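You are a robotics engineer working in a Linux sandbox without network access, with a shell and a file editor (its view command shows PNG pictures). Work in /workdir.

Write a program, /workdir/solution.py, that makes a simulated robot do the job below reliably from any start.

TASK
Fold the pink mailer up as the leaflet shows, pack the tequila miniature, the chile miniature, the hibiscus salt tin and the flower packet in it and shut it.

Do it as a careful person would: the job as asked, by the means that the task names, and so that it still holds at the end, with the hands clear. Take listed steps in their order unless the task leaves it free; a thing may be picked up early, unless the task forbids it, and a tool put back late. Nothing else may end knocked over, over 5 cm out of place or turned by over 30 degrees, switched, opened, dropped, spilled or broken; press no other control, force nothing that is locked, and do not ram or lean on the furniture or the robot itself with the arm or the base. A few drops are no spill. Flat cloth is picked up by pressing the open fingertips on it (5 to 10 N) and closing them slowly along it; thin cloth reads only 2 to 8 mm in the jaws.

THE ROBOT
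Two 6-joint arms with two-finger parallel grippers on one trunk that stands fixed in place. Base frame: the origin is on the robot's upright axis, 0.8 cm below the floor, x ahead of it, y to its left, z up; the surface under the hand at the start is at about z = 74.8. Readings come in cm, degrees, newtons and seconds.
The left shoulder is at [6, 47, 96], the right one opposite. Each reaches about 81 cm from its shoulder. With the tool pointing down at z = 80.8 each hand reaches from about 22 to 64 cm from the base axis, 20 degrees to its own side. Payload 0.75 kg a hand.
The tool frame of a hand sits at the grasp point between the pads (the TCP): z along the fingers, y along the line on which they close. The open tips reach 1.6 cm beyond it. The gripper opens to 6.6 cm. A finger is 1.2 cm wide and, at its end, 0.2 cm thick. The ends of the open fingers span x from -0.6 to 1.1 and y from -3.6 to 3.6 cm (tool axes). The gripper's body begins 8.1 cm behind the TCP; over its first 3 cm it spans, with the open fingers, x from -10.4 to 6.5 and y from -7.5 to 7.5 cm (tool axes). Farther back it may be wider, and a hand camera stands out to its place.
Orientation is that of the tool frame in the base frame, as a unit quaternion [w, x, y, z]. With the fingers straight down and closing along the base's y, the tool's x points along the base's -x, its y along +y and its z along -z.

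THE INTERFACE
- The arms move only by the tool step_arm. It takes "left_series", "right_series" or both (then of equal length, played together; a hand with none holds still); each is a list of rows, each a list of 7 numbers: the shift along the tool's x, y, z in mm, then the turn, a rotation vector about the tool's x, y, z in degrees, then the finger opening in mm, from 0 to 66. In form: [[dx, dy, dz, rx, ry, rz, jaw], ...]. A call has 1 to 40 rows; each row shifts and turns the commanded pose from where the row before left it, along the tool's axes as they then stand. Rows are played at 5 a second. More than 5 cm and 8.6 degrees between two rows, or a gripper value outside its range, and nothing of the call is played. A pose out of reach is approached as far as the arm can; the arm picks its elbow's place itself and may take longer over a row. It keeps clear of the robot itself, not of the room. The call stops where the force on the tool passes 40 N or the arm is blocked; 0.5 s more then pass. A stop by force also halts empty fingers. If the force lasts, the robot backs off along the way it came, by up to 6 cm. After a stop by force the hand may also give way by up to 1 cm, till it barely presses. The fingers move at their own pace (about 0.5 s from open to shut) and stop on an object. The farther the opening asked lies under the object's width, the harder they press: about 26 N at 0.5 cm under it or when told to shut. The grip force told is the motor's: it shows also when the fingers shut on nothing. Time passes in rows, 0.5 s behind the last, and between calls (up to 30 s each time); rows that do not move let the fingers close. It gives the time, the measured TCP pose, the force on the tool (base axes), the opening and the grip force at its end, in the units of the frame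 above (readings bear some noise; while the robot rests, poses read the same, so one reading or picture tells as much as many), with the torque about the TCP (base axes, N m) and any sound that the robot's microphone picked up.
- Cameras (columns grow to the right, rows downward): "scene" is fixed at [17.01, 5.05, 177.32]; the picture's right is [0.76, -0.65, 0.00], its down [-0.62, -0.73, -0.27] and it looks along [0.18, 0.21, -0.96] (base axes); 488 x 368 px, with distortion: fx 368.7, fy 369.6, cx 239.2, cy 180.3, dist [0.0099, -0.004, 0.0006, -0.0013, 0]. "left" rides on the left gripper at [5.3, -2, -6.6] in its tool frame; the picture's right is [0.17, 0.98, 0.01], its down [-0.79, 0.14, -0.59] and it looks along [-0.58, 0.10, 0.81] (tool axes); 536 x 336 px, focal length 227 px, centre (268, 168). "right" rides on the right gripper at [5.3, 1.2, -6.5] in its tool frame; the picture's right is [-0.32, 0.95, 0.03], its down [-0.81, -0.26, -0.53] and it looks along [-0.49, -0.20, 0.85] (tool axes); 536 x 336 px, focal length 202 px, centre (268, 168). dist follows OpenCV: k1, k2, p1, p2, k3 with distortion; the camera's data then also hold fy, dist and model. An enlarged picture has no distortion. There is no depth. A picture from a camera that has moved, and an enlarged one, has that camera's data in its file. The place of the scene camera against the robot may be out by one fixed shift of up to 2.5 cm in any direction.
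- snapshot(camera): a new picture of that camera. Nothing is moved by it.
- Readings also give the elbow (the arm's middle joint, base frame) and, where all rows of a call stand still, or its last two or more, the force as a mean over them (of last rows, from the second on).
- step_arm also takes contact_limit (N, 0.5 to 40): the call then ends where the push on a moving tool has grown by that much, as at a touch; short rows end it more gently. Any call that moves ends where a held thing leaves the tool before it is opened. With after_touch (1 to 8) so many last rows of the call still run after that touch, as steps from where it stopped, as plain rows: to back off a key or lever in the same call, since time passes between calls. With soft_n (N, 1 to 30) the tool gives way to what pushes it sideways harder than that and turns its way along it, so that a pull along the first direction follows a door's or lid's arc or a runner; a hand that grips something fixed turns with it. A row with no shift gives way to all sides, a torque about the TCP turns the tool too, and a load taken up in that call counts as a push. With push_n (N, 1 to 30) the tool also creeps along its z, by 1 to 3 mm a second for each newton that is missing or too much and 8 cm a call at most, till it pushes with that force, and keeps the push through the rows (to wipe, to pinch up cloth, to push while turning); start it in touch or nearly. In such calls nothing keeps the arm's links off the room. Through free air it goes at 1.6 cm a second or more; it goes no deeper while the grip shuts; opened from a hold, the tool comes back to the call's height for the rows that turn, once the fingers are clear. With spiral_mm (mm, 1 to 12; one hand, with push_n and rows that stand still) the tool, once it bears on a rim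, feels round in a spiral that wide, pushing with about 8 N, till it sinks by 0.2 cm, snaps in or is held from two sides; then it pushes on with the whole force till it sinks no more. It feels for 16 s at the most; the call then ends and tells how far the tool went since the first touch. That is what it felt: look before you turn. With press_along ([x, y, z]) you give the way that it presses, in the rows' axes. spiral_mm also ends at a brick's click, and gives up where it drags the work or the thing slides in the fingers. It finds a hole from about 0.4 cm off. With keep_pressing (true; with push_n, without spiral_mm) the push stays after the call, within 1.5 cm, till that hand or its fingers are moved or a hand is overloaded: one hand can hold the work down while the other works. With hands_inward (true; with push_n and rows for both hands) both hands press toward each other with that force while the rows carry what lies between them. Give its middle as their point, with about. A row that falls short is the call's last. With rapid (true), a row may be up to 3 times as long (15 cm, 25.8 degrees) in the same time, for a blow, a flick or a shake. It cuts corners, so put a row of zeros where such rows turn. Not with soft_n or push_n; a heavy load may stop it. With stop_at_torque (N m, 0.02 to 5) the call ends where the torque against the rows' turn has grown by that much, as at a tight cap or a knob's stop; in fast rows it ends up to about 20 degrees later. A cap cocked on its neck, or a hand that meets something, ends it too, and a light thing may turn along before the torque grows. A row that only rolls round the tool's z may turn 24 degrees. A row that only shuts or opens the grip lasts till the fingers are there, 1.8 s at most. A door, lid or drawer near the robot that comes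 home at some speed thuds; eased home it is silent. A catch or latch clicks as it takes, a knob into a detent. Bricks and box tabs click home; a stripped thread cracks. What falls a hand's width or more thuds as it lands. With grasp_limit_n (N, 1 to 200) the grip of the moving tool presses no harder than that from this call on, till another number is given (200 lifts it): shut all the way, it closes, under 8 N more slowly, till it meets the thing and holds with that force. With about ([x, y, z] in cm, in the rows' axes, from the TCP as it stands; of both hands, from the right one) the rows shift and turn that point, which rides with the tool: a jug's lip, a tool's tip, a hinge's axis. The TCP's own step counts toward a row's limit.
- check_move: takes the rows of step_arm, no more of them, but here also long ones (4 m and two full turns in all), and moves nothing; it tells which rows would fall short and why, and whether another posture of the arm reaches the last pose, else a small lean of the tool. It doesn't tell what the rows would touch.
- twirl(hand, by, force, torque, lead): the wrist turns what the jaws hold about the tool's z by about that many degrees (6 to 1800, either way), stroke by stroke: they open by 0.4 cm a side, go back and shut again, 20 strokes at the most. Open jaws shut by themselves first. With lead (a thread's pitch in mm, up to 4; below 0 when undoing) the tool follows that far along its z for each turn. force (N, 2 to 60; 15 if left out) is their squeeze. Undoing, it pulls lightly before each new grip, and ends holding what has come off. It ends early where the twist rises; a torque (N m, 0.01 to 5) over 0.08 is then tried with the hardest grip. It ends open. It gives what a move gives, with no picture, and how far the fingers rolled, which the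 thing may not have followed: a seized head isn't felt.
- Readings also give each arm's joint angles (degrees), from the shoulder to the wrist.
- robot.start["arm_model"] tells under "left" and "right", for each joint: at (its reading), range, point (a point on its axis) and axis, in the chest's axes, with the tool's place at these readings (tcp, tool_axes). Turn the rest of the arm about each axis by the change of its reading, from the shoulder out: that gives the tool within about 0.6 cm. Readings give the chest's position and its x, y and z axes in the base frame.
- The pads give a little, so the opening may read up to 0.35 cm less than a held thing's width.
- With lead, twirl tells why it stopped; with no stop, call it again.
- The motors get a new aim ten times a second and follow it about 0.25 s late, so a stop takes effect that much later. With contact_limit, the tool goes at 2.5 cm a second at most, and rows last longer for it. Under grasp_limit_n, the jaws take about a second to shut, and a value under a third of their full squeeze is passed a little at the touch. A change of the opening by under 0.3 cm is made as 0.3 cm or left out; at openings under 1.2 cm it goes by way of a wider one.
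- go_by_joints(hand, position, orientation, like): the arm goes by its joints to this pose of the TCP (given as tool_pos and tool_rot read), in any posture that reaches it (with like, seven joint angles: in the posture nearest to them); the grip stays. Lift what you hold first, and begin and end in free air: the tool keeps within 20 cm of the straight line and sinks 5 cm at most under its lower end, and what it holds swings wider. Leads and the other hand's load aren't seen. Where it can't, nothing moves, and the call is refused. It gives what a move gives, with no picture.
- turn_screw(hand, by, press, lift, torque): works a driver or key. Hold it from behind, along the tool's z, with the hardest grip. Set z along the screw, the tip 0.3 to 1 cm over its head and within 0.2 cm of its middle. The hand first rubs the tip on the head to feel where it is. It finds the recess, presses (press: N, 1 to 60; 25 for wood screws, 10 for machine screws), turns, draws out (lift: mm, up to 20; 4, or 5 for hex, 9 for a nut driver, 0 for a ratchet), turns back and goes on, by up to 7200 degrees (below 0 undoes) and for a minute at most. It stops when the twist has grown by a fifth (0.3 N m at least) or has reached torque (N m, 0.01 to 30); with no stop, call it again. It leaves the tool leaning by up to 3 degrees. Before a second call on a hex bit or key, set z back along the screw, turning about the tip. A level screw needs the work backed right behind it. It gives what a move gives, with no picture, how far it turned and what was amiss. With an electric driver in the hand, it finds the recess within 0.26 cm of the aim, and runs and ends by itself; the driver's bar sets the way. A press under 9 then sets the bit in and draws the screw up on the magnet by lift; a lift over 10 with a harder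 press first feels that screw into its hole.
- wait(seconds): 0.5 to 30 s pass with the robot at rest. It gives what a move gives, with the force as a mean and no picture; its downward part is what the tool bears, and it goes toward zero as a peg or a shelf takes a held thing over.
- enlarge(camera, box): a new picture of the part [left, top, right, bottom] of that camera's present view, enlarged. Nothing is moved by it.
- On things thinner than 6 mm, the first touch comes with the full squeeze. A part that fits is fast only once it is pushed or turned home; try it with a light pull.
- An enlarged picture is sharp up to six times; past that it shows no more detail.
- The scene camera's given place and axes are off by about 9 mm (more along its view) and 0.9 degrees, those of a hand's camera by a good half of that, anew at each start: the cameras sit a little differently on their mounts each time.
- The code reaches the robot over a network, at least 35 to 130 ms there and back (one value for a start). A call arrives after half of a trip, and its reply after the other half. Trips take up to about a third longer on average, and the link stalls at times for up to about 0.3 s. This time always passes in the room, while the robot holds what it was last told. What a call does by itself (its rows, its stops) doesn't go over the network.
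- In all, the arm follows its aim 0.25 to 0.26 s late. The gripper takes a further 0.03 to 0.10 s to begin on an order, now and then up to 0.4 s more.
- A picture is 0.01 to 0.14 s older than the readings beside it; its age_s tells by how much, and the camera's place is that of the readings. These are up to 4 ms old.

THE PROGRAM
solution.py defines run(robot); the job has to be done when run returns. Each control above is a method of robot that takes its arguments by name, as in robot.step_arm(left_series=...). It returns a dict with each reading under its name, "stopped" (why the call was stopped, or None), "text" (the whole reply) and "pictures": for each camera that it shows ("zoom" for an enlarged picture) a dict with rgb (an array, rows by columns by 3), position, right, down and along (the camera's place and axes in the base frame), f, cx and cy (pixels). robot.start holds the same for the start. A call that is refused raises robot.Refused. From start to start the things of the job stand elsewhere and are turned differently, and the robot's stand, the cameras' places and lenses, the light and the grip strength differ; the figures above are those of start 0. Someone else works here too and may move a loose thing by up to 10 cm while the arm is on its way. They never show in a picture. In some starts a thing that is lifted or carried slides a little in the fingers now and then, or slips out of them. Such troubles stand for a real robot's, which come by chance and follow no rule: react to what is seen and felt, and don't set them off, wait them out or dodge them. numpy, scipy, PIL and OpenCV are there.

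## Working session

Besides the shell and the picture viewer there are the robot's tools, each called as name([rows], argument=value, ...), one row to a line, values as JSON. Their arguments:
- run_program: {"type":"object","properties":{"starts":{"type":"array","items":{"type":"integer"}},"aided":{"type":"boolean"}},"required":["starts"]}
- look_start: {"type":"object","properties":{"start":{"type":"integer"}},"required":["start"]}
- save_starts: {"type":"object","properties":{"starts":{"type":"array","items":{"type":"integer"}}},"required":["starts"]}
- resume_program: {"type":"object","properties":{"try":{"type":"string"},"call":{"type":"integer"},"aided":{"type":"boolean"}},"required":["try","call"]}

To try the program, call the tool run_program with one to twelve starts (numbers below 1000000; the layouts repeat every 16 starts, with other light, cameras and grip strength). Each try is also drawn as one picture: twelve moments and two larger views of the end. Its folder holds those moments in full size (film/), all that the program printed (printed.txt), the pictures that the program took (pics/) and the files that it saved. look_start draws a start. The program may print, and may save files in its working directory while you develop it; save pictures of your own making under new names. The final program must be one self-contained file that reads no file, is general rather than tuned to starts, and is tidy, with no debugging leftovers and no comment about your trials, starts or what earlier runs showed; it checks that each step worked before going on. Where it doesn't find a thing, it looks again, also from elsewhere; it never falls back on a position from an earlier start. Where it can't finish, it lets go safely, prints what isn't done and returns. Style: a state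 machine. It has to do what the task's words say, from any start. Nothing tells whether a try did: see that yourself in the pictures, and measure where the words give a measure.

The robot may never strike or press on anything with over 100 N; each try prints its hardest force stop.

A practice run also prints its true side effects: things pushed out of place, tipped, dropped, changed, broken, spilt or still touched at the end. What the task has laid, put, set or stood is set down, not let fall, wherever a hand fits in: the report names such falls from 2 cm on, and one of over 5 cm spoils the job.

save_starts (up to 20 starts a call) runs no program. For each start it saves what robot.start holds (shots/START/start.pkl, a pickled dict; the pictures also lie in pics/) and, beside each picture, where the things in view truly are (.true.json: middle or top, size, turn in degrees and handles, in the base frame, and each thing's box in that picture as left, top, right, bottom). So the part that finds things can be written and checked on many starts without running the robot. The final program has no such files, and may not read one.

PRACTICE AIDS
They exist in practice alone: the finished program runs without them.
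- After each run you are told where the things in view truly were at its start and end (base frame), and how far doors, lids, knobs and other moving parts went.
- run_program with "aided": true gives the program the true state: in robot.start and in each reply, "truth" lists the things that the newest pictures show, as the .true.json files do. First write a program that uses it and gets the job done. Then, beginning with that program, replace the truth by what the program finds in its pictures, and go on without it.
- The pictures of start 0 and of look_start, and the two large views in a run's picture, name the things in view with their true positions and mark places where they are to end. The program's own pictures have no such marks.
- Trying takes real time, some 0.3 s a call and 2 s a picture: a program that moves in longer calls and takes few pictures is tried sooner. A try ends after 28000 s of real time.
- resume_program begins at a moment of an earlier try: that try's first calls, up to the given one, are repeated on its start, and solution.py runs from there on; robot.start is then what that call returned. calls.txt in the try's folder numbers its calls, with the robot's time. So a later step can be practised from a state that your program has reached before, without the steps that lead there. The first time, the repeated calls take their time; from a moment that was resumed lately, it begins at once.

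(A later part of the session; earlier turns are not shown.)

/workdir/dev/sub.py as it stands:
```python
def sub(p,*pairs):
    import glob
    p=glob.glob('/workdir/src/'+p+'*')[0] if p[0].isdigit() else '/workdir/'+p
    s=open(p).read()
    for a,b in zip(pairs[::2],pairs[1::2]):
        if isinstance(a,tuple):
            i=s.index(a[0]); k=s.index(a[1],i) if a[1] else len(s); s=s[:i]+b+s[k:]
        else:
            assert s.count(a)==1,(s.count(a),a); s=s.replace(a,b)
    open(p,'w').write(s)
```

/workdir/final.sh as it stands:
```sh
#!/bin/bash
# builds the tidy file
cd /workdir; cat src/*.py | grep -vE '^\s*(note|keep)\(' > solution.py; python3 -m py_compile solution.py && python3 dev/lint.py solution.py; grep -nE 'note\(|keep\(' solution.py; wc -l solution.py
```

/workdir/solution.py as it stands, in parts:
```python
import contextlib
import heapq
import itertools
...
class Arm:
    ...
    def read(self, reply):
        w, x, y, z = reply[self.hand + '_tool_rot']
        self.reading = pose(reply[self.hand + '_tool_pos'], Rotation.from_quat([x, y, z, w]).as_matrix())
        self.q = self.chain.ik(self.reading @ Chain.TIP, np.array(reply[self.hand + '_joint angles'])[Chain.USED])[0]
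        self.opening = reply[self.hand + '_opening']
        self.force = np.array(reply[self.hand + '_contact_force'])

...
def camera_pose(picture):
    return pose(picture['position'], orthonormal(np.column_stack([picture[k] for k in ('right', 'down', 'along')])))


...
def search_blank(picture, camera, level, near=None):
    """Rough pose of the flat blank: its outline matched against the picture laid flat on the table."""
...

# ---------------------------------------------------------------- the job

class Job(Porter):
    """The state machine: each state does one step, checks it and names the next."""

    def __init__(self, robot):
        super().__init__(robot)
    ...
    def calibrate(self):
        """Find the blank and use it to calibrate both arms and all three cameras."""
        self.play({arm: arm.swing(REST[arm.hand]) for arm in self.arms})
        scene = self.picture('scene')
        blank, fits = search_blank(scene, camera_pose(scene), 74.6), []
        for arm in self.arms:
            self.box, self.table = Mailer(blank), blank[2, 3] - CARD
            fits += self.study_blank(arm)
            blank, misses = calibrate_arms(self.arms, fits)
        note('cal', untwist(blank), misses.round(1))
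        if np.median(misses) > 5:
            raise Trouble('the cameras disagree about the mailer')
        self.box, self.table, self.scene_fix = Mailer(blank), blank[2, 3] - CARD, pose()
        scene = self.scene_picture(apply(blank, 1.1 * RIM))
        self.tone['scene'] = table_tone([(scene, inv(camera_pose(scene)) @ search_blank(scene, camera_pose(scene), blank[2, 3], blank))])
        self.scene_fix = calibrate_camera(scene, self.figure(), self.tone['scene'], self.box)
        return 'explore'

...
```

```bash
cd /workdir && cat src/31_view.py src/32_room.py src/34_items.py src/36_track.py
```

```text
# ---------------------------------------------------------------- pictures

def tones(rgb):
    """Brightness, redness and blueness, as logarithms."""
    return np.log(rgb + 5) @ np.array([[0.13, 1, 0], [0.14, -1, -1], [0.13, 0, 1]], np.float32)


def table_tone(pictures_and_poses):
    """A camera's tone of the table round the flat blank."""
    ring = []
    for picture, T in pictures_and_poses:
        inner, outer = (sample(smooth(picture), pixels(picture, apply(T, RIM + by * RIM_NORMALS))[None])[0] for by in (-0.7, 1.2))
        ring += list(tones(outer)[((tones(inner) - tones(outer))[:, 1] > 0.42) & (outer.min(1) > 20)])
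    return np.median(ring, 0)


class Eye:
    """A camera at its true pose, with balls that fill the robot as it then stands."""

    def __init__(self, picture, camera, centres, radii):
        self.picture, self.origin, self.inverse = picture, camera[:3, 3], inv(camera)
        self.size = vec(*picture['rgb'].shape[1::-1])
        apart = norm(centres - self.origin, axis=1) > radii + 1.3
        self.centres, self.radii = centres[apart] - self.origin, radii[apart]

    def pixels(self, points):
        return pixels(self.picture, apply(self.inverse, points))

    def shows(self, points):
        """Which of the points lie in the picture and not behind the robot."""
        at = self.pixels(points)
        shown = ((at > 3) & (at < self.size - 4)).all(-1) & (apply(self.inverse, points)[..., 2] > 1.5)
        rays = points[shown] - self.origin
        depth = norm(rays, axis=1)
        along = ((rays / depth[:, None]) @ self.centres.T).astype(np.float32)
        grazing = np.sqrt((self.centres ** 2).sum(1) - (1.1 * self.radii + 0.1) ** 2)
        crossings = np.sort((np.array(Room.TRUNK)[:, None] - self.origin) / (rays + 1e-9), 0)
        enter, leave = crossings[0].max(1), crossings[1].min(1)
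        shown[shown] = ~((along > grazing) & (along < depth[:, None] + self.radii)).any(1) & ~((enter < leave) & (leave > 0) & (enter < 1))
        return shown

    def worth(self, points):
        """How well level things at these points are seen, from 0 to 1."""
        rays = points - self.origin
        return self.shows(points) * (rays[..., 2] / norm(rays, axis=-1)) ** 4

    def shadow(self, box, shrink=1, names=PANELS):
        """The pixels that the mailer covers."""
        mask = np.zeros(np.ceil(self.size[::-1] / shrink).astype(int), np.uint8)
        for name in names:
            corners = apply(self.inverse @ box.frames[name], PANELS[name].solid)
            ahead = corners[:, 2] > 1
            if not ahead.all():
                a, b = corners[ahead][:, None], corners[~ahead][None]
                corners = np.vstack([corners[ahead], (a + (b - a) * ((a[..., 2:] - 1) / (a - b)[..., 2:])).reshape(-1, 3)])
            if len(corners):
                at = (pixels(self.picture, corners) + 0.5) / shrink - 0.5
                cv2.fillConvexPoly(mask, cv2.convexHull(np.round(at * 8).astype(np.int32)), 1, shift=3)
        return mask


class View(Eye):
    """What an eye saw, in tones against the table's."""

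    def __init__(self, picture, camera, centres, radii, table):
        super().__init__(picture, camera, centres, radii)
        self.image = smooth(picture)
        self.tones = tones(self.image) - table
        self.neutral = math.exp(table[1] + 0.25)

    def focus(self, box):
        """Mark the pixels in which the robot does not hide the mailer, and those of them that are surely pink or surely table."""
        self.distance = norm(self.origin - box.place[:3, 3]) + 5
        u, v = (np.arange(1.5, size, 4) - self.picture[centre] for size, centre in zip(self.size, ('cx', 'cy')))
        rays = lattice(u, v, self.picture['f']).transpose(1, 0, 2)
        shown = self.shows(apply(inv(self.inverse), rays * self.distance / norm(rays, axis=2)[..., None]))
        self.clear = cv2.resize(shown.astype(np.uint8), self.size.astype(int))
        bright, red, _ = cv2.split(self.tones.astype(np.float32))
        self.signs = self.clear * (ramp(red, 0.42, 0.5) * ramp(bright, -0.4, -0.25) - ramp(red, 0.15, 0.08))

    def cover(self, box):
        """How much pink the mailer covers, less how much table, in square centimetres."""
        return (self.shadow(box) * self.signs).sum() * (self.distance / self.picture['f']) ** 2


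# ---------------------------------------------------------------- the room

class Room:
    """What stands about the table: blocks, each with a turn and a low and a high corner."""

    TRUNK = ((-20, -58, 77), (17.5, 58, 83.5))
    # The back bar on the right, with its steps and bottles: (from x, how far from the table's end, top).
    BAR = ((-99, 0, 83), (49, 0, 98), (64, 0, 140), (52, 9, 135), (32, 17, 112))

    def __init__(self, turn=0, near=25, right=-21, left=58, leaflet=(0, (57, -99, 0), (199, 99, 105))):
        self.turn, self.near, self.right, self.left = turn, near, right, left
        blocks = [(0, *self.TRUNK), (turn, (-99, left, 0), (199, 199, 199)), leaflet]
        blocks += [(turn, (x, -199, 0), (199, right - back, top)) for x, back, top in self.BAR]
        self.axes = np.array([rot(Z * block[0]) for block in blocks])
        self.low, self.high = (np.array([block[i] for block in blocks], float)[:, None] for i in (1, 2))

    def distances(self, points):
        local = points @ self.axes
        beyond = np.maximum(self.low - local, local - self.high)
        return (norm(np.maximum(beyond, 0), axis=2) + np.minimum(beyond.max(2), 0)).min(0)

    def inland(self, points):
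        """How far behind the table's near edge the points lie."""
        return points @ rot(Z * self.turn)[:, 0] - self.near


def map_room(views, box):
    """The table's edges and the leaflet, from where the views show bare table."""
    grid = lattice(np.arange(6, 80, 0.5), np.arange(-36, 72, 0.5), box.place[2, 3] - CARD)
    bare = box.distances(grid.reshape(-1, 3)).min(0).reshape(grid.shape[:2]) < 1
    blank = bare.copy()
    for view in views:
        seen = sample(cv2.blur(view.tones, (3, 3)), view.pixels(grid))
        bare |= view.shows(grid) & (seen[..., 1] < 0.1) & (seen[..., 0] > -0.45)
    bare = cv2.morphologyEx(bare.astype(np.uint8), cv2.MORPH_OPEN, np.ones((4, 4)))
    labels = cv2.connectedComponents(bare, connectivity=4)[1]
    bare = labels == np.median(labels[blank])
    top = grid[bare & ~blank & (grid[..., 0] < 58)]

    def edges(turn):
        x, y, _ = (top @ rot(Z * turn)).T
        return np.percentile(x, 0.5) - 0.4, np.percentile(y, 0.5) - 0.5, np.percentile(y, 99.5) + 0.5

    turn = min(np.arange(-10, 10.1, 0.5), key=lambda turn: vec(*edges(turn)) @ [-1, -1, 1])
    near, right, left = edges(turn)
    y = (grid @ rot(Z * turn))[..., 1]
    filled = ~bare & (grid[..., 0] > 50) & (y > right + 4) & (y < left - 4)
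    filled = cv2.morphologyEx(filled.astype(np.uint8), cv2.MORPH_OPEN, np.ones((3, 25)))
    foot = np.array([grid[column.argmax(), j] for j, column in enumerate(filled.T) if column.any()])
    if len(foot) < 20:
        return Room(turn, near, right, left, (0, (75, -99, 0), (199, 99, 105)))

    def on_line(lean):
        x = foot @ rot(Z * lean)[:, 0]
        return abs(x - np.percentile(x, 15)) < 0.7

    lean = max(np.arange(-20, 20.1, 0.5), key=lambda lean: on_line(lean).sum())
    x, y, _ = (foot[on_line(lean)] @ rot(Z * lean)).T
    return Room(turn, near, right, left, (lean, (np.median(x) - 0.3, y.min() - 1, 0), (199, y.max() + 1, 105)))


# ---------------------------------------------------------------- the things to pack

class Plan:
    """Views laid together on the level of the things' tops, within reach of a frame."""

    def __init__(self, views, frame, reach, step, box):
        self.frame, self.step = frame, step
        self.grid = apply(frame, lattice(*[step * np.arange(-n, n + 1) for n in np.ceil((vec(*reach) + 5.7) / step)], Item.HEIGHT - 0.2))
        sums = np.zeros((*self.grid.shape[:2], 5), np.float32)
        for view in views:
            at, weight = view.pixels(self.grid), view.worth(self.grid)
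            seen = sample(view.tones, at)
            weight *= 1 - sample(cv2.dilate(view.shadow(box), np.ones((5, 5))), at)
            seen[..., 0] -= cv2.GaussianBlur(weight * seen[..., 0], (0, 0), 5 / step) / (cv2.GaussianBlur(weight, (0, 0), 5 / step) + 1e-6)
            seen[..., 0] = np.clip(seen[..., 0], -0.06 - np.maximum(seen[..., 1] - 0.25, 0), np.clip(2 * seen[..., 1] - 0.15, 0.04, 0.3))
            seen[..., 1] = np.minimum(seen[..., 1], 0.85)
            sums += weight[..., None] * np.dstack([seen, (seen ** 2).sum(2), np.ones(weight.shape)])
        sums /= sums[..., 4:] + 0.01
        self.image, self.energy, self.weight = sums[..., :3].copy(), sums[..., 3].copy(), sums[..., 4].copy()


class Item:
    """A thing to pack. Its frame lies under its middle, with x along its length.

    Its look is a list of patches (from x, to x, half width or None if round, tones)."""

    HEIGHT = 1.85

    def __init__(self, name, length, width, squeeze, look):
        self.name, self.length, self.width, self.squeeze, self.look = name, length, width, squeeze, look
        self.round = length == width
        self.outline = lattice(*np.outer((length, width), (-0.5, -0.25, 0, 0.25, 0.5)), 0).reshape(-1, 3) * (0.85 if self.round else 1)
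        self.place, self.loose, self.stack = None, False, None

    def distances(self, points, place=None):
        local = abs(apply(inv(self.place if place is None else place), points))
        if self.round:
            local[:, 0], local[:, 1] = norm(local[:, :2], axis=1), 0
        return norm(np.maximum(local - [self.length / 2, self.width / 2, self.HEIGHT], 0), axis=1)

    def grasps(self, lean, cant):
        """Tip poses in its frame; the hand leans away from its camera and is canted to one jaw."""
        return [pose((0, 0, 0.5 + abs(cant) / 40), pointing(turn, 90 - lean, 180) @ rot(X * cant)) for turn in range(0, 360, 30 if self.round else 180)]

    def drawing(self, yaw, step):
        """Its tones from above, and the area that is compared."""
        count = 2 * math.ceil((self.length / 2 + 1.5) / step) + 1
        ticks = (np.arange(3 * count) - (3 * count - 1) / 2) * step / 3
        x, y, _ = (lattice(ticks, ticks, 0) @ rot(Z * yaw)).transpose(2, 0, 1)
        image = np.zeros((*x.shape, 4), np.float32)
        for low, high, half, tone in self.look:
            along = abs(x - (low + high) / 2)
            out = np.hypot(along, y) - (high - low) / 2 if half is None else np.maximum(along - (high - low) / 2, abs(y) - half)
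            image[out < 0, :3], image[out < 1.2, 3] = tone, 1
        image = cv2.resize(image, (count, count), interpolation=cv2.INTER_AREA)
        return image[..., :3].copy(), image[..., 3].copy()

    def matches(self, plan, yaws, allowed=None, count=1):
        """Its likeliest poses on a plan, each with its likeness (1 at best)."""
        maps = []
        for yaw in [0] if self.round else yaws:
            drawing, area = self.drawing(yaw, plan.step)
            own = (drawing ** 2).sum(2)
            both, theirs, shown = (cv2.matchTemplate(a, b, cv2.TM_CCORR) for a, b in ((plan.image, drawing), (plan.energy, area), (plan.weight, own)))
            maps.append((2 * both / (theirs + np.maximum(shown, 0.75 * own.sum()))).ravel())
        half = len(area) // 2
        points = plan.grid[half:-half, half:-half].reshape(-1, 3) - (self.HEIGHT - 0.2) * plan.frame[:3, 2]
        likeness, found = np.max(maps, 0) * (1 if allowed is None else allowed(points)), []
        for _ in range(count):
            i = likeness.argmax()
            yaw = 0 if self.round else yaws[np.argmax(maps, 0)[i]]
            found.append((likeness[i], pose(points[i], plan.frame[:3, :3] @ rot(Z * yaw))))
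            likeness[norm(points - points[i], axis=1) < 4.2] = -1
        return found

    def refine(self, views, rough, box):
        return self.matches(Plan(views, rough, (0.8, 0.8), 0.1, box), np.arange(-10, 11, 2))[0]


YAWS = np.arange(0, 360, 15)


def find_items(items, views, frame, reach, box, allowed=None):
    """A likeness and a pose for each item, no two of them on the same spot."""
    plan = Plan(views, frame, reach, 0.4, box)
    found = sorted(((*match, i) for i, item in enumerate(items) for match in item.matches(plan, YAWS, allowed, len(items))), key=lambda f: -f[0])
    table, poses = np.full((len(items), len(found)), -9.0), {}
    for likeness, place, i in found[::-1]:
        spot = next(k for k, other in enumerate(found) if close(place, other[1], 3.8))
        table[i, spot], poses[i, spot] = likeness, place
    return [items[i].refine(views, poses.get((i, spot), frame), box) for i, spot in zip(*linear_sum_assignment(table, maximize=True))]


def things():
    cap = (2.9, 4.25, 0.75, (-0.08, 0.42, -0.8))
    return [Item('tequila miniature', 8.3, 4.0, 12, [(-4.1, 2.2, 2, (-0.06, 0, 0.03)), (-3.25, 1.45, 1.6, (0.01, -0.44, 0.1)), cap]),
            Item('chile miniature', 8.3, 4.0, 12, [(-4.1, 2.2, 2, (-0.23, 0.48, -0.05)), (-3.25, 1.45, 1.6, (-0.03, 0.48, -0.15)), cap]),
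            Item('hibiscus salt tin', 4.85, 4.85, 8, [(-2.4, 2.4, None, (0.14, 0.35, 0.05))]),
            Item('flower packet', 6.4, 4.4, 5, [(-3.2, 3.2, 2.2, (0, 0.8, 0.34)), (-0.6, 1.8, None, (0.25, 0.45, 0.1))])]


# ---------------------------------------------------------------- following the mailer through its folds

NAMES = list(PANELS)
PARENTS = np.array([NAMES.index(panel.parent or 'floor') for panel in PANELS.values()])
CARRIED_BY = np.linalg.matrix_power(np.eye(len(NAMES)) + np.eye(len(NAMES))[PARENTS], 3) > 0
VIEW_ERROR = (0.1, 0.1, 0.1, 0.3, 0.3, 0.3)    # of a calibrated camera's place and turn


def panel_borders():
    """Points on the cut edges and creases of the flat blank: place, outward normal, panel, and whether it is a crease."""
    borders = []
    for i, panel in enumerate(PANELS.values()):
        for point, normal in zip(*rim([panel.corners], 0.6)):
            crease = i > 0 and abs((point - panel.pivot) @ panel.way) < 0.01
            if crease or min(other.beside(point + 0.05 * normal) for other in PANELS.values() if other is not panel) > 0:
                borders.append((point - CARD / 2 * Z, normal, i, crease))
    return [np.array(column) for column in zip(*borders)]


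BORDER, BORDER_NORMALS, BORDER_PANELS, CREASED = panel_borders()


def first_hits(box, origin, points):
    """The panel that each ray through a point meets first, or -1, and how far beyond the point that is."""
    start, local = box.local(origin[None]), box.local(points)
    level = np.where(start[..., 2] > 0, 0, -CARD)
    reach = (level - start[..., 2]) / (local[..., 2] - start[..., 2] + 1e-9)
    hits = start + (local - start) * reach[..., None]
    reach[(reach < 0) | (np.array([panel.beside(p) for panel, p in zip(PANELS.values(), hits)]) > 0)] = np.inf
    return np.where(np.isinf(reach.min(0)), -1, reach.argmin(0)), (reach.min(0) - 1) * norm(points - origin, axis=1)


def visible_edges(view, box):
    """The border points that the view should show, their panels, the way across each in the picture, and what changes there.

    That is 0 where the pink ends, and 1 or -1 where it gets darker or lighter."""
    frames = np.array(list(box.frames.values()))
    upper = np.sign(box.local(view.origin[None])[:, 0, 2] + CARD / 2)
    facing = frames[:, :3, 2] * upper[:, None]
    own, parent, F = BORDER_PANELS, PARENTS[BORDER_PANELS], frames[BORDER_PANELS]
    points, outward = (np.einsum('nij,nj->ni', F[:, :3, :3], v) for v in (BORDER, BORDER_NORMALS))
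    rays = points + F[:, :3, 3] - view.origin
    pixel = norm(rays, axis=1)[:, None] / view.picture['f']
    across = np.cross(np.cross(F[:, :3, 2], outward), rays)
    across *= (np.sign((across * outward).sum(1)) / norm(across, axis=1))[:, None]
    mitre = (facing[own] + facing[parent]) / np.maximum(1 + (facing[own] * facing[parent]).sum(1), 0.5)[:, None]
    skin = np.where(CREASED[:, None], np.where((upper[own] == upper[parent])[:, None], mitre, across), facing[own])
    points = view.origin + rays + CARD / 2 * skin
    before, _ = first_hits(box, view.origin, points - 2 * pixel * across)
    behind, beyond = first_hits(box, view.origin, points + 2 * pixel * across)
    cut = ~CREASED & (-CARD * (facing[own] * across).sum(1) > 1.5 * pixel[:, 0])
    ends = (behind < 0) | (cut & (beyond > 0.2))
    shading = np.where(ends, 0, np.round(np.clip(facing[own, 2], 0, 1) - np.clip(facing[behind, 2], 0, 1)))
    kept = (before == own) & (beyond > -0.6) & (ends | (shading != 0)) & (apply(view.inverse, points)[:, 2] > 1.5)
    kept &= sample(view.clear, view.pixels(points)[None])[0] > 0
    return points[kept], own[kept], across[kept], shading[kept]


def edge_slopes(view, box, points, panels, across):
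    """Where edge points show, their normals there, and how far they move along these with the mailer's pose, its folds and the view's errors."""
    at = view.pixels(points)
    lens = np.stack([view.pixels(points + 0.01 * axis) - at for axis in (X, Y, Z)], 2) / 0.01
    along = np.einsum('nij,nj->ni', lens, np.cross(across, points - view.origin))
    normal = along[:, ::-1] * [1, -1] / norm(along, axis=1)[:, None]
    slope = np.einsum('ni,nij->nj', normal, lens)
    sign = np.sign((slope * across).sum(1))[:, None]

    def turning(axis, pivot):
        return np.radians(np.cross(axis, points - pivot) * slope).sum(1)

    middle = box.place[:3, 3]
    folds = [turning(box.frames[name][:3, :3] @ panel.axis, apply(box.frames[name], panel.pivot)) for name, panel in PANELS.items()]
    centre = view.origin if norm(view.origin - middle) < 60 else middle
    return at, sign * normal, sign * np.c_[slope[:, :2], turning(Z, middle), (np.transpose(folds) * CARRIED_BY[panels])[:, 1:]], \
        sign * np.c_[slope, np.transpose([turning(axis, centre) for axis in (X, Y, Z)])]


def edge_offsets(view, at, normal, shading, spread):
    """How far along their normals the edges are seen from where they are expected, and how sure that is."""
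    ticks = np.arange(-15, 16) * np.maximum(spread / 4, 0.5)[:, None]
    probes = at[:, None] + ticks[..., None] * normal[:, None]
    rgb, tone = sample(view.image, probes), sample(view.tones, probes)
    red, inner, outer = rgb[..., 0] - rgb[..., 1], tone[:, :-7, 1], np.minimum(tone[:, 7:, 1], tone[:, 5:-2, 1])
    ending = (-np.diff(red)[:, 3:-3] / (abs(red[:, :-7] - red[:, 7:]) + 5)
              * ramp(inner, 0.15, 0.45) * ramp(inner - outer, 0.06, 0.18) * ramp(outer, 0.6, 0.45) * ramp(tone[:, :-7, 0], -0.8, -0.5))
    dimming = -np.diff(tone[..., 0])[:, 3:-3] * 6 * ramp(np.minimum(inner, outer), 0.3, 0.42) * (shading * (spread < 8))[:, None]
    ticks = (ticks[:, 3:-4] + ticks[:, 4:-3]) / 2
    clear = sample(view.clear, probes[:, 4:-3])
    mass = np.maximum(np.where(shading[:, None] == 0, ending, dimming) - 0.02, 0) * clear * np.exp(-0.5 * (ticks / spread[:, None]) ** 2)
    total = mass.sum(1) + 1e-9
    return (mass * ticks).sum(1) / total, total ** 2 / (total ** 2 + 0.25 ** 2)


def fit_mailer(views, guess, doubt, expected, leeway):
    """Fit the mailer to the edges in the views, from a guess that may be off by doubt; its state should be within leeway of expected.

    Gives the merit of the fit, the share of its edges that were found, and the mailer."""
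    spread, doubt = (np.r_[sizes, np.tile(VIEW_ERROR, len(views))] for sizes in (leeway, doubt))
    state, errors, doubt = guess.state, np.zeros((len(views), 6)), np.diag(doubt ** 2)
    for _ in range(9):
        box, found = guess.posed(state), [[0]]
        strain = np.r_[wrap(expected - state), -errors.ravel()] / spread
        stiffness = 1 / (1 + strain ** 2 / 9)
        information, pull = np.diag(stiffness / spread ** 2), stiffness * strain / spread
        for i, view in enumerate(views):
            points, panels, across, shading = visible_edges(view, box)
            if len(points):
                at, normal, by_state, by_error = edge_slopes(view, box, points, panels, across)
                J = np.c_[by_state, np.kron(np.eye(len(views))[i], by_error)]
                noise = np.hypot(1, 0.05 * norm(by_error[:, :3], axis=1))
                unsure = np.sqrt(((J @ doubt) * J).sum(1) + noise ** 2)
                miss, trust = edge_offsets(view, at + normal * (by_error @ errors[i])[:, None], normal, shading, 1.5 * unsure)
                weight = trust / (2 * noise ** 2 + unsure ** 2)
                information += J.T * weight @ J
                pull += J.T @ (weight * miss)
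                found.append(trust / (1 + (miss / noise / 1.5) ** 2))
        step = np.linalg.solve(information + 0.1 * inv(doubt), pull)
        state, errors = state + step[:len(state)], errors + step[len(state):].reshape(-1, 6)
        doubt = 0.35 * doubt + 0.65 * inv(information + inv(doubt))
    found = np.concatenate(found)
    merit = (found - 0.35).sum() + 0.4 * sum(view.cover(box) for view in views) - np.minimum(9 * np.log1p(strain ** 2 / 9), 10).sum()
    return merit, found.mean(), guess.posed(state)


def calibrate_camera(picture, figure, tone, box):
    """The correction of a fixed camera's given pose, from its picture of the mailer."""
    def view_from(x):
        view = View(picture, given @ twist(x), *figure, tone)
        view.focus(box)
        return view

    def misses(x):
        seen = pixels(picture, apply(inv(given @ twist(x)), points))
        return np.r_[(((seen - at) * normal).sum(1) - miss) * trust / reach, x / [1.5, 1.5, 1.7, 0.6, 0.6, 0.6]]

    given, x = camera_pose(picture), np.zeros(6)
    view = view_from(x)
    shape = view.shadow(box).astype(np.float32)
    cover = cv2.matchTemplate(np.pad(view.signs, 80).astype(np.float32), 2 * shape - cv2.dilate(shape, np.ones((15, 15))), cv2.TM_CCORR)
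    right, down = np.degrees((vec(*cv2.minMaxLoc(cover)[3]) - 80) / picture['f'])
    x[3:5] = down, -right
    for reach in (6, 5, 4, 3, 2, 2, 1.5, 1.5):
        view = view_from(x)
        points, panels, across, shading = visible_edges(view, box)
        if len(points):
            at, normal, _, _ = edge_slopes(view, box, points, panels, across)
            miss, trust = edge_offsets(view, at, normal, shading, np.full(len(at), reach))
            x = least_squares(misses, x, loss='soft_l1').x
    return given @ twist(x) @ inv(given)


def search_mailer(views, box):
    """The mailer moved to where its faces best cover what is pink."""
    flat = lattice(np.arange(-22, 23, 2.2), np.arange(-11, 29, 2.2), 0).reshape(-1, 3)
    points = np.vstack([apply(inv(box.place) @ box.frames[name], flat[panel.beside(flat) < 0]) for name, panel in PANELS.items()])
    shifts = lattice(*[np.arange(-15, 16.0)] * 2, 0).reshape(-1, 1, 3)

    def best(turn):
        place = box.place @ flat_pose(0, 0, 0, turn)
        cover = sum(sample(view.signs, view.pixels(apply(place, points) + shifts)).sum(1) for view in views)
        return cover.max(), turn, shifted(place, shifts[cover.argmax(), 0])

    return box.moved(max(map(best, range(-60, 61, 5)))[2])


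def track_mailer(views, box, leeway):
    """The best of several fits: from where the mailer should be, from where it seems to be, and from all angles of its loose creases."""
    def best(fits, guesses, most):
        return max(fits + [fit_mailer(views, guess, np.minimum(leeway, most), box.state, leeway) for guess in guesses], key=lambda fit: fit[0])

    for view in views:
        view.focus(box)
    near = np.r_[0.2, 0.2, 0.6, np.full(len(NAMES) - 1, 4)]
    fit = best([best([], [box], near)], [box], 99)
    if fit[1] < 0.5:
        fit = best([fit], [search_mailer(views, box)], 99)
    for name, play in sorted(zip(NAMES[1:], leeway[3:]), key=lambda crease: -crease[1]):
        if play > (1 if fit[1] < 0.4 else 5):
            fit = best([fit], [fit[2].bent({name: angle}) for angle in range(0, 150, 12)], near)
    return fit
```

```bash
cd /workdir && cat > /tmp/e.py <<'EOF'
exec(open('/workdir/dev/sub.py').read())
sub('10','import contextlib\n','''"""Folds the pink mailer, packs the four items in it and shuts it.

The job is the state machine Job, at the end of this file:

    calibrate, explore, clear, place                  measure robot and room, make space, slide the blank within reach
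    lift_lid, front_wall, back_wall, turn             raise the long walls
    front_ear, back_ear, raise_side, roll_side        fold a side until its tabs click; once for each side
    shift_box, pack                                   set the items down in the box
    wings, tuck, lead_in, shut                        close the lid

All moves are planned on a model of the creased card that is fitted to the cameras' pictures after each of them.
"""
import contextlib
''')
sub('50',"search_blank(scene, camera_pose(scene), 74.6), []","search_blank(scene, camera_pose(scene), ROUGH_LEVEL), []",
"# ---------------------------------------------------------------- the job\n\n","# ---------------------------------------------------------------- the job\n\nROUGH_LEVEL = 74.6    # of the work, until the cameras have measured it\n\n\n")
sub('32','''each with a turn and a low and a high corner."""''','''each with a turn and a low and a high corner.

    Until it has been mapped, the room is taken to be narrow."""''')
EOF
python3 /tmp/e.py; ./final.sh; grep -nE "truth|pickle|open\(|debug|start [0-9]" solution.py; awk 'length>160' solution.py | wc -l; head -20 solution.py; md5sum solution.py
```

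```text
unused function run
unused global run
attribute box ravel 1318
2232 solution.py
0
"""Folds the pink mailer, packs the four items in it and shuts it.

The job is the state machine Job, at the end of this file:

    calibrate, explore, clear, place                  measure robot and room, make space, slide the blank within reach
    lift_lid, front_wall, back_wall, turn             raise the long walls
    front_ear, back_ear, raise_side, roll_side        fold a side until its tabs click; once for each side
    shift_box, pack                                   set the items down in the box
    wings, tuck, lead_in, shut                        close the lid

All moves are planned on a model of the creased card that is fitted to the cameras' pictures after each of them.
"""
import contextlib
import heapq
import itertools
import math
import re

import cv2
import numpy as np
cf1de6a62b8f146b54a993808ce165a5  solution.py
```

run_program(starts=[224,225,226,227,228,229,230,231,232,233,234,235])

```text
start 224: the program ran to its end; ended at 1142 s after 657 calls; force stops 0; side effects: none; picture: runs/092_start224/film.png
truly, at the start (base frame, cm): pink mailer middle [42.5, 23.2, 75.0], turned 86.0 degrees; tequila miniature middle [30.9, -17.4, 75.7], turned 110.0 degrees; pink mailer inside top [42.1, 23.2, 75.1], turned 86.0 degrees; chile miniature middle [24.7, 41.4, 75.7], turned 115.0 degrees; hibiscus salt tin middle [53.8, -7.2, 75.7], turned 24.0 degrees; flower packet middle [60.6, 41.7, 75.8], turned -106.0 degrees; pink mailer left inner wall middle [41.0, 3.6, 75.0], turned to 0.0 degrees (shut 90.0, open 0.0); pink mailer left wall top middle [41.3, 7.0, 75.0], turned to 0.0 degrees (shut 90.0, open 0.0); pink mailer left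 back ear middle [32.8, 11.8, 75.0], turned to 0.0 degrees (shut 90.0, open 0.0); pink mailer left outer wall middle [41.5, 10.3, 75.0], turned to -0.0 degrees (shut 90.0, open 0.0); pink mailer left lid wing middle [23.9, 13.6, 75.0], turned to 0.0 degrees (shut 90.0, open 0.0); pink mailer left front ear middle [50.4, 10.5, 75.0], turned to -0.0 degrees (shut 90.0, open 0.0); pink mailer right inner wall middle [43.9, 42.8, 75.0], turned to 0.0 degrees (shut 90.0, open 0.0); pink mailer right wall top middle [43.6, 39.5, 75.0], turned to 0.0 degrees (shut 90.0, open 0.0); pink mailer back wall middle [33.5, 23.9, 75.0], turned to -0.0 degrees (shut 90.0, open 0.0); pink mailer right back ear middle [34.5, 35.9, 75.0], turned to 0.0 degrees (shut 90.0, open 0.0)
truly, at the end (base frame, cm): pink mailer middle [35.8, 6.3, 75.0], turned -98.0 degrees; pink mailer right wall top middle [34.5, -3.1, 81.1], turned to 90.5 degrees (shut 90.0, open 0.0); pink mailer left wall top middle [37.1, 15.7, 81.1], turned to 80.3 degrees (shut 90.0, open 0.0); pink mailer right outer wall middle [34.5, -3.5, 78.1], turned to 89.5 degrees (shut 90.0, open 0.0); pink mailer right lid wing middle [34.7, -2.4, 78.6], turned to 89.0 degrees (shut 90.0, open 0.0); pink mailer left front ear middle [33.8, 16.2, 77.9], turned to 89.5 degrees (shut 90.0, open 0.0); pink mailer right inner wall middle [34.6, -2.7, 78.1], turned to 88.8 degrees (shut 90.0, open 0.0); pink mailer left outer wall middle [37.2, 16.1, 78.1], turned to 89.6 degrees (shut 90.0, open 0.0); pink mailer left inner wall middle [37.1, 15.4, 78.2], turned to 98.9 degrees (shut 90.0, open 0.0); vodka bottle middle [35.6, -57.5, 93.0], turned -47.0 degrees; pink mailer lid middle [35.8, 6.3, 80.8], turned to 91.1 degrees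 (shut 90.0, open 0.0); pink mailer front wall middle [29.9, 7.1, 78.0], turned to 89.2 degrees (shut 90.0, open 0.0); pink mailer tuck flap middle [30.2, 7.1, 77.9], turned to 88.5 degrees (shut 90.0, open 0.0)
truly, parts that move: pink mailer left inner wall turns from 90 (shut) to 0 (open) degrees: 0 at the start, 0 to 110.2 on the way, 98.9 at the end; pink mailer left wall top turns from 90 (shut) to 0 (open) degrees: 0 at the start, 0 to 99.2 on the way, 80.3 at the end; pink mailer left back ear turns from 90 (shut) to 0 (open) degrees: 0 at the start, -13.8 to 142.4 on the way, 89.5 at the end; pink mailer left outer wall turns from 90 (shut) to 0 (open) degrees: -0 at the start, -0 to 90.4 on the way, 89.6 at the end; pink mailer left lid wing turns from 90 (shut) to 0 (open) degrees: 0 at the start, -1.1 to 91.1 on the way, 89 at the end; pink mailer left front ear turns from 90 (shut) to 0 (open) degrees: -0 at the start, -14.6 to 151.9 on the way, 89.5 at the end; pink mailer right inner wall turns from 90 (shut) to 0 (open) degrees: 0 at the start, -3.7 to 105.1 on the way, 88.8 at the end; pink mailer right wall top turns from 90 (shut) to 0 (open) degrees: 0 at the start, 0 to 98.8 on the way, 90.5 at the end
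pack: the chile miniature is not where it was

start 225: the program ran to its end; ended at 1154 s after 691 calls; force stops 0; side effects: none; picture: runs/092_start225/film.png
truly, at the start (base frame, cm): pink mailer middle [30.9, 24.3, 75.1], turned -102.0 degrees; tequila miniature middle [36.8, -13.8, 75.8], turned 98.0 degrees; pink mailer inside top [31.3, 24.2, 75.3], turned -102.0 degrees; chile miniature middle [43.0, -0.8, 75.8], turned -175.0 degrees; hibiscus salt tin middle [32.1, 51.8, 75.8], turned 100.0 degrees; flower packet middle [39.8, 55.1, 75.9], turned 7.0 degrees; pink mailer right inner wall middle [26.9, 5.1, 75.1], turned to 0.0 degrees (shut 90.0, open 0.0); pink mailer right wall top middle [27.6, 8.4, 75.1], turned to 0.0 degrees (shut 90.0, open 0.0); pink mailer right outer wall middle [28.3, 11.7, 75.1], turned to -0.0 degrees (shut 90.0, open 0.0); pink mailer right back ear middle [37.0, 10.6, 75.1], turned to 0.0 degrees (shut 90.0, open 0.0); pink mailer left outer wall middle [33.6, 36.9, 75.1], turned to -0.0 degrees (shut 90.0, open 0.0); pink mailer left wall top middle [34.3, 40.3, 75.1], turned to 0.0 degrees (shut 90.0, open 0.0); pink mailer left inner wall middle [35.0, 43.5, 75.1], turned to 0.0 degrees (shut 90.0, open 0.0); pink mailer left back ear middle [42.1, 34.3, 75.1], turned to 0.0 degrees (shut 90.0, open 0.0); pink mailer left front ear middle [24.8, 38.0, 75.1], turned to -0.0 degrees (shut 90.0, open 0.0); pink mailer right lid wing middle [46.1, 9.9, 75.1], turned to 0.0 degrees (shut 90.0, open 0.0)
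truly, at the end (base frame, cm): pink mailer middle [35.6, 6.3, 75.1], turned -94.0 degrees; pink mailer right wall top middle [34.9, -3.2, 81.3], turned to 80.0 degrees (shut 90.0, open 0.0); pink mailer left wall top middle [36.3, 15.8, 81.3], turned to 82.1 degrees (shut 90.0, open 0.0); pink mailer right outer wall middle [34.8, -3.5, 78.2], turned to 89.6 degrees (shut 90.0, open 0.0); pink mailer right lid wing middle [35.0, -2.4, 78.7], turned to 89.0 degrees (shut 90.0, open 0.0); pink mailer right inner wall middle [34.9, -2.8, 78.3], turned to 99.2 degrees (shut 90.0, open 0.0); pink mailer left outer wall middle [36.3, 16.2, 78.2], turned to 89.6 degrees (shut 90.0, open 0.0); pink mailer left lid wing middle [36.2, 15.1, 78.7], turned to 89.0 degrees (shut 90.0, open 0.0); pink mailer left inner wall middle [36.2, 15.5, 78.3], turned to 97.1 degrees (shut 90.0, open 0.0); dry vermouth bottle middle [61.1, -42.1, 112.8], turned -138.0 degrees; vodka bottle middle [50.8, -50.0, 94.3], turned -120.0 degrees; pink mailer lid middle [35.6, 6.3, 81.0], turned to 91.1 degrees (shut 90.0, open 0.0); pink mailer front wall middle [29.6, 6.8, 78.1], turned to 89.2 degrees (shut 90.0, open 0.0); pink mailer tuck flap middle [29.9, 6.8, 78.0], turned to 88.5 degrees (shut 90.0, open 0.0)
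truly, parts that move: pink mailer right inner wall turns from 90 (shut) to 0 (open) degrees: 0 at the start, -4.1 to 109.9 on the way, 99.2 at the end; pink mailer right wall top turns from 90 (shut) to 0 (open) degrees: 0 at the start, 0 to 98.7 on the way, 80 at the end; pink mailer right outer wall turns from 90 (shut) to 0 (open) degrees: -0 at the start, -0 to 90.4 on the way, 89.6 at the end; pink mailer right back ear turns from 90 (shut) to 0 (open) degrees: 0 at the start, -14.1 to 143 on the way, 89.5 at the end; pink mailer left outer wall turns from 90 (shut) to 0 (open) degrees: -0 at the start, -0 to 90.4 on the way, 89.6 at the end; pink mailer left wall top turns from 90 (shut) to 0 (open) degrees: 0 at the start, 0 to 99.3 on the way, 82.1 at the end; pink mailer left inner wall turns from 90 (shut) to 0 (open) degrees: 0 at the start, 0 to 110.8 on the way, 97.1 at the end; pink mailer left back ear turns from 90 (shut) to 0 (open) degrees: 0 at the start, -14.1 to 141.3 on the way, 89.5 at the end
clear: stopped in row 6 (right hand): the held thing left the tool; the commanded pose is now the measured one
pack: the flower packet is not where it was

start 226: the program ran to its end; ended at 1007 s after 609 calls; force stops 0; side effects: none; picture: runs/092_start226/film.png
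truly, at the start (base frame, cm): pink mailer middle [33.3, 10.9, 75.0], turned -62.0 degrees; tequila miniature middle [39.2, 41.6, 75.7], turned 13.0 degrees; pink mailer inside top [33.7, 11.1, 75.1], turned -62.0 degrees; chile miniature middle [47.6, -13.5, 75.7], turned 60.0 degrees; hibiscus salt tin middle [55.8, 39.6, 75.8], turned -11.0 degrees; flower packet middle [30.3, -12.3, 75.8], turned -153.0 degrees; pink mailer right outer wall middle [39.5, -0.4, 75.0], turned to -0.0 degrees (shut 90.0, open 0.0); pink mailer right front ear middle [31.3, -3.9, 75.0], turned to -0.0 degrees (shut 90.0, open 0.0); pink mailer right wall top middle [41.1, -3.4, 75.0], turned to 0.0 degrees (shut 90.0, open 0.0); pink mailer right inner wall middle [42.7, -6.3, 75.0], turned to 0.0 degrees (shut 90.0, open 0.0); pink mailer front wall middle [25.5, 6.7, 75.0], turned to 0.0 degrees (shut 90.0, open 0.0); pink mailer right back ear middle [46.8, 4.5, 75.0], turned to 0.0 degrees (shut 90.0, open 0.0); pink mailer back wall middle [41.2, 15.2, 75.0], turned to -0.0 degrees (shut 90.0, open 0.0); pink mailer left lid wing middle [43.8, 29.0, 75.0], turned to 0.0 degrees (shut 90.0, open 0.0); pink mailer left back ear middle [35.3, 25.8, 75.0], turned to 0.0 degrees (shut 90.0, open 0.0); pink mailer left inner wall middle [24.0, 28.2, 75.0], turned to 0.0 degrees (shut 90.0, open 0.0)
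truly, at the end (base frame, cm): pink mailer middle [35.6, 7.2, 75.0], turned -96.0 degrees; pink mailer left wall top middle [36.5, 16.7, 81.1], turned to 84.9 degrees (shut 90.0, open 0.0); pink mailer right wall top middle [34.6, -2.3, 81.1], turned to 83.3 degrees (shut 90.0, open 0.0); pink mailer left front ear middle [33.2, 17.0, 78.0], turned to 89.5 degrees (shut 90.0, open 0.0); pink mailer left outer wall middle [36.6, 17.0, 78.1], turned to 89.6 degrees (shut 90.0, open 0.0); pink mailer left inner wall middle [36.5, 16.3, 78.2], turned to 94.4 degrees (shut 90.0, open 0.0); pink mailer right outer wall middle [34.6, -2.6, 78.1], turned to 89.6 degrees (shut 90.0, open 0.0); pink mailer right lid wing middle [34.7, -1.5, 78.6], turned to 89.0 degrees (shut 90.0, open 0.0); pink mailer right inner wall middle [34.6, -1.9, 78.2], turned to 96.0 degrees (shut 90.0, open 0.0); vodka bottle middle [36.7, -54.7, 93.3], turned -120.0 degrees; pink mailer lid middle [35.6, 7.2, 80.9], turned to 91.1 degrees (shut 90.0, open 0.0); pink mailer front wall middle [29.7, 7.8, 78.0], turned to 89.2 degrees (shut 90.0, open 0.0); pink mailer tuck flap middle [30.0, 7.8, 77.9], turned to 88.5 degrees (shut 90.0, open 0.0)
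truly, parts that move: pink mailer right outer wall turns from 90 (shut) to 0 (open) degrees: -0 at the start, -0 to 90.4 on the way, 89.6 at the end; pink mailer right front ear turns from 90 (shut) to 0 (open) degrees: -0 at the start, -17.1 to 152.2 on the way, 89.5 at the end; pink mailer right wall top turns from 90 (shut) to 0 (open) degrees: 0 at the start, 0 to 98.9 on the way, 83.3 at the end; pink mailer right inner wall turns from 90 (shut) to 0 (open) degrees: 0 at the start, 0 to 110 on the way, 96 at the end; pink mailer front wall turns from 90 (shut) to 0 (open) degrees: 0 at the start, 0 to 143.9 on the way, 89.2 at the end; pink mailer right back ear turns from 90 (shut) to 0 (open) degrees: 0 at the start, -16.6 to 147.6 on the way, 89.5 at the end; pink mailer back wall turns from 90 (shut) to 0 (open) degrees: -0 at the start, -0 to 143.4 on the way, 91.2 at the end; pink mailer left lid wing turns from 90 (shut) to 0 (open) degrees: 0 at the start, 0 to 91 on the way, 89 at the end

start 227: the program ran to its end; ended at 1038 s after 618 calls; force stops 0; side effects: none; picture: runs/092_start227/film.png
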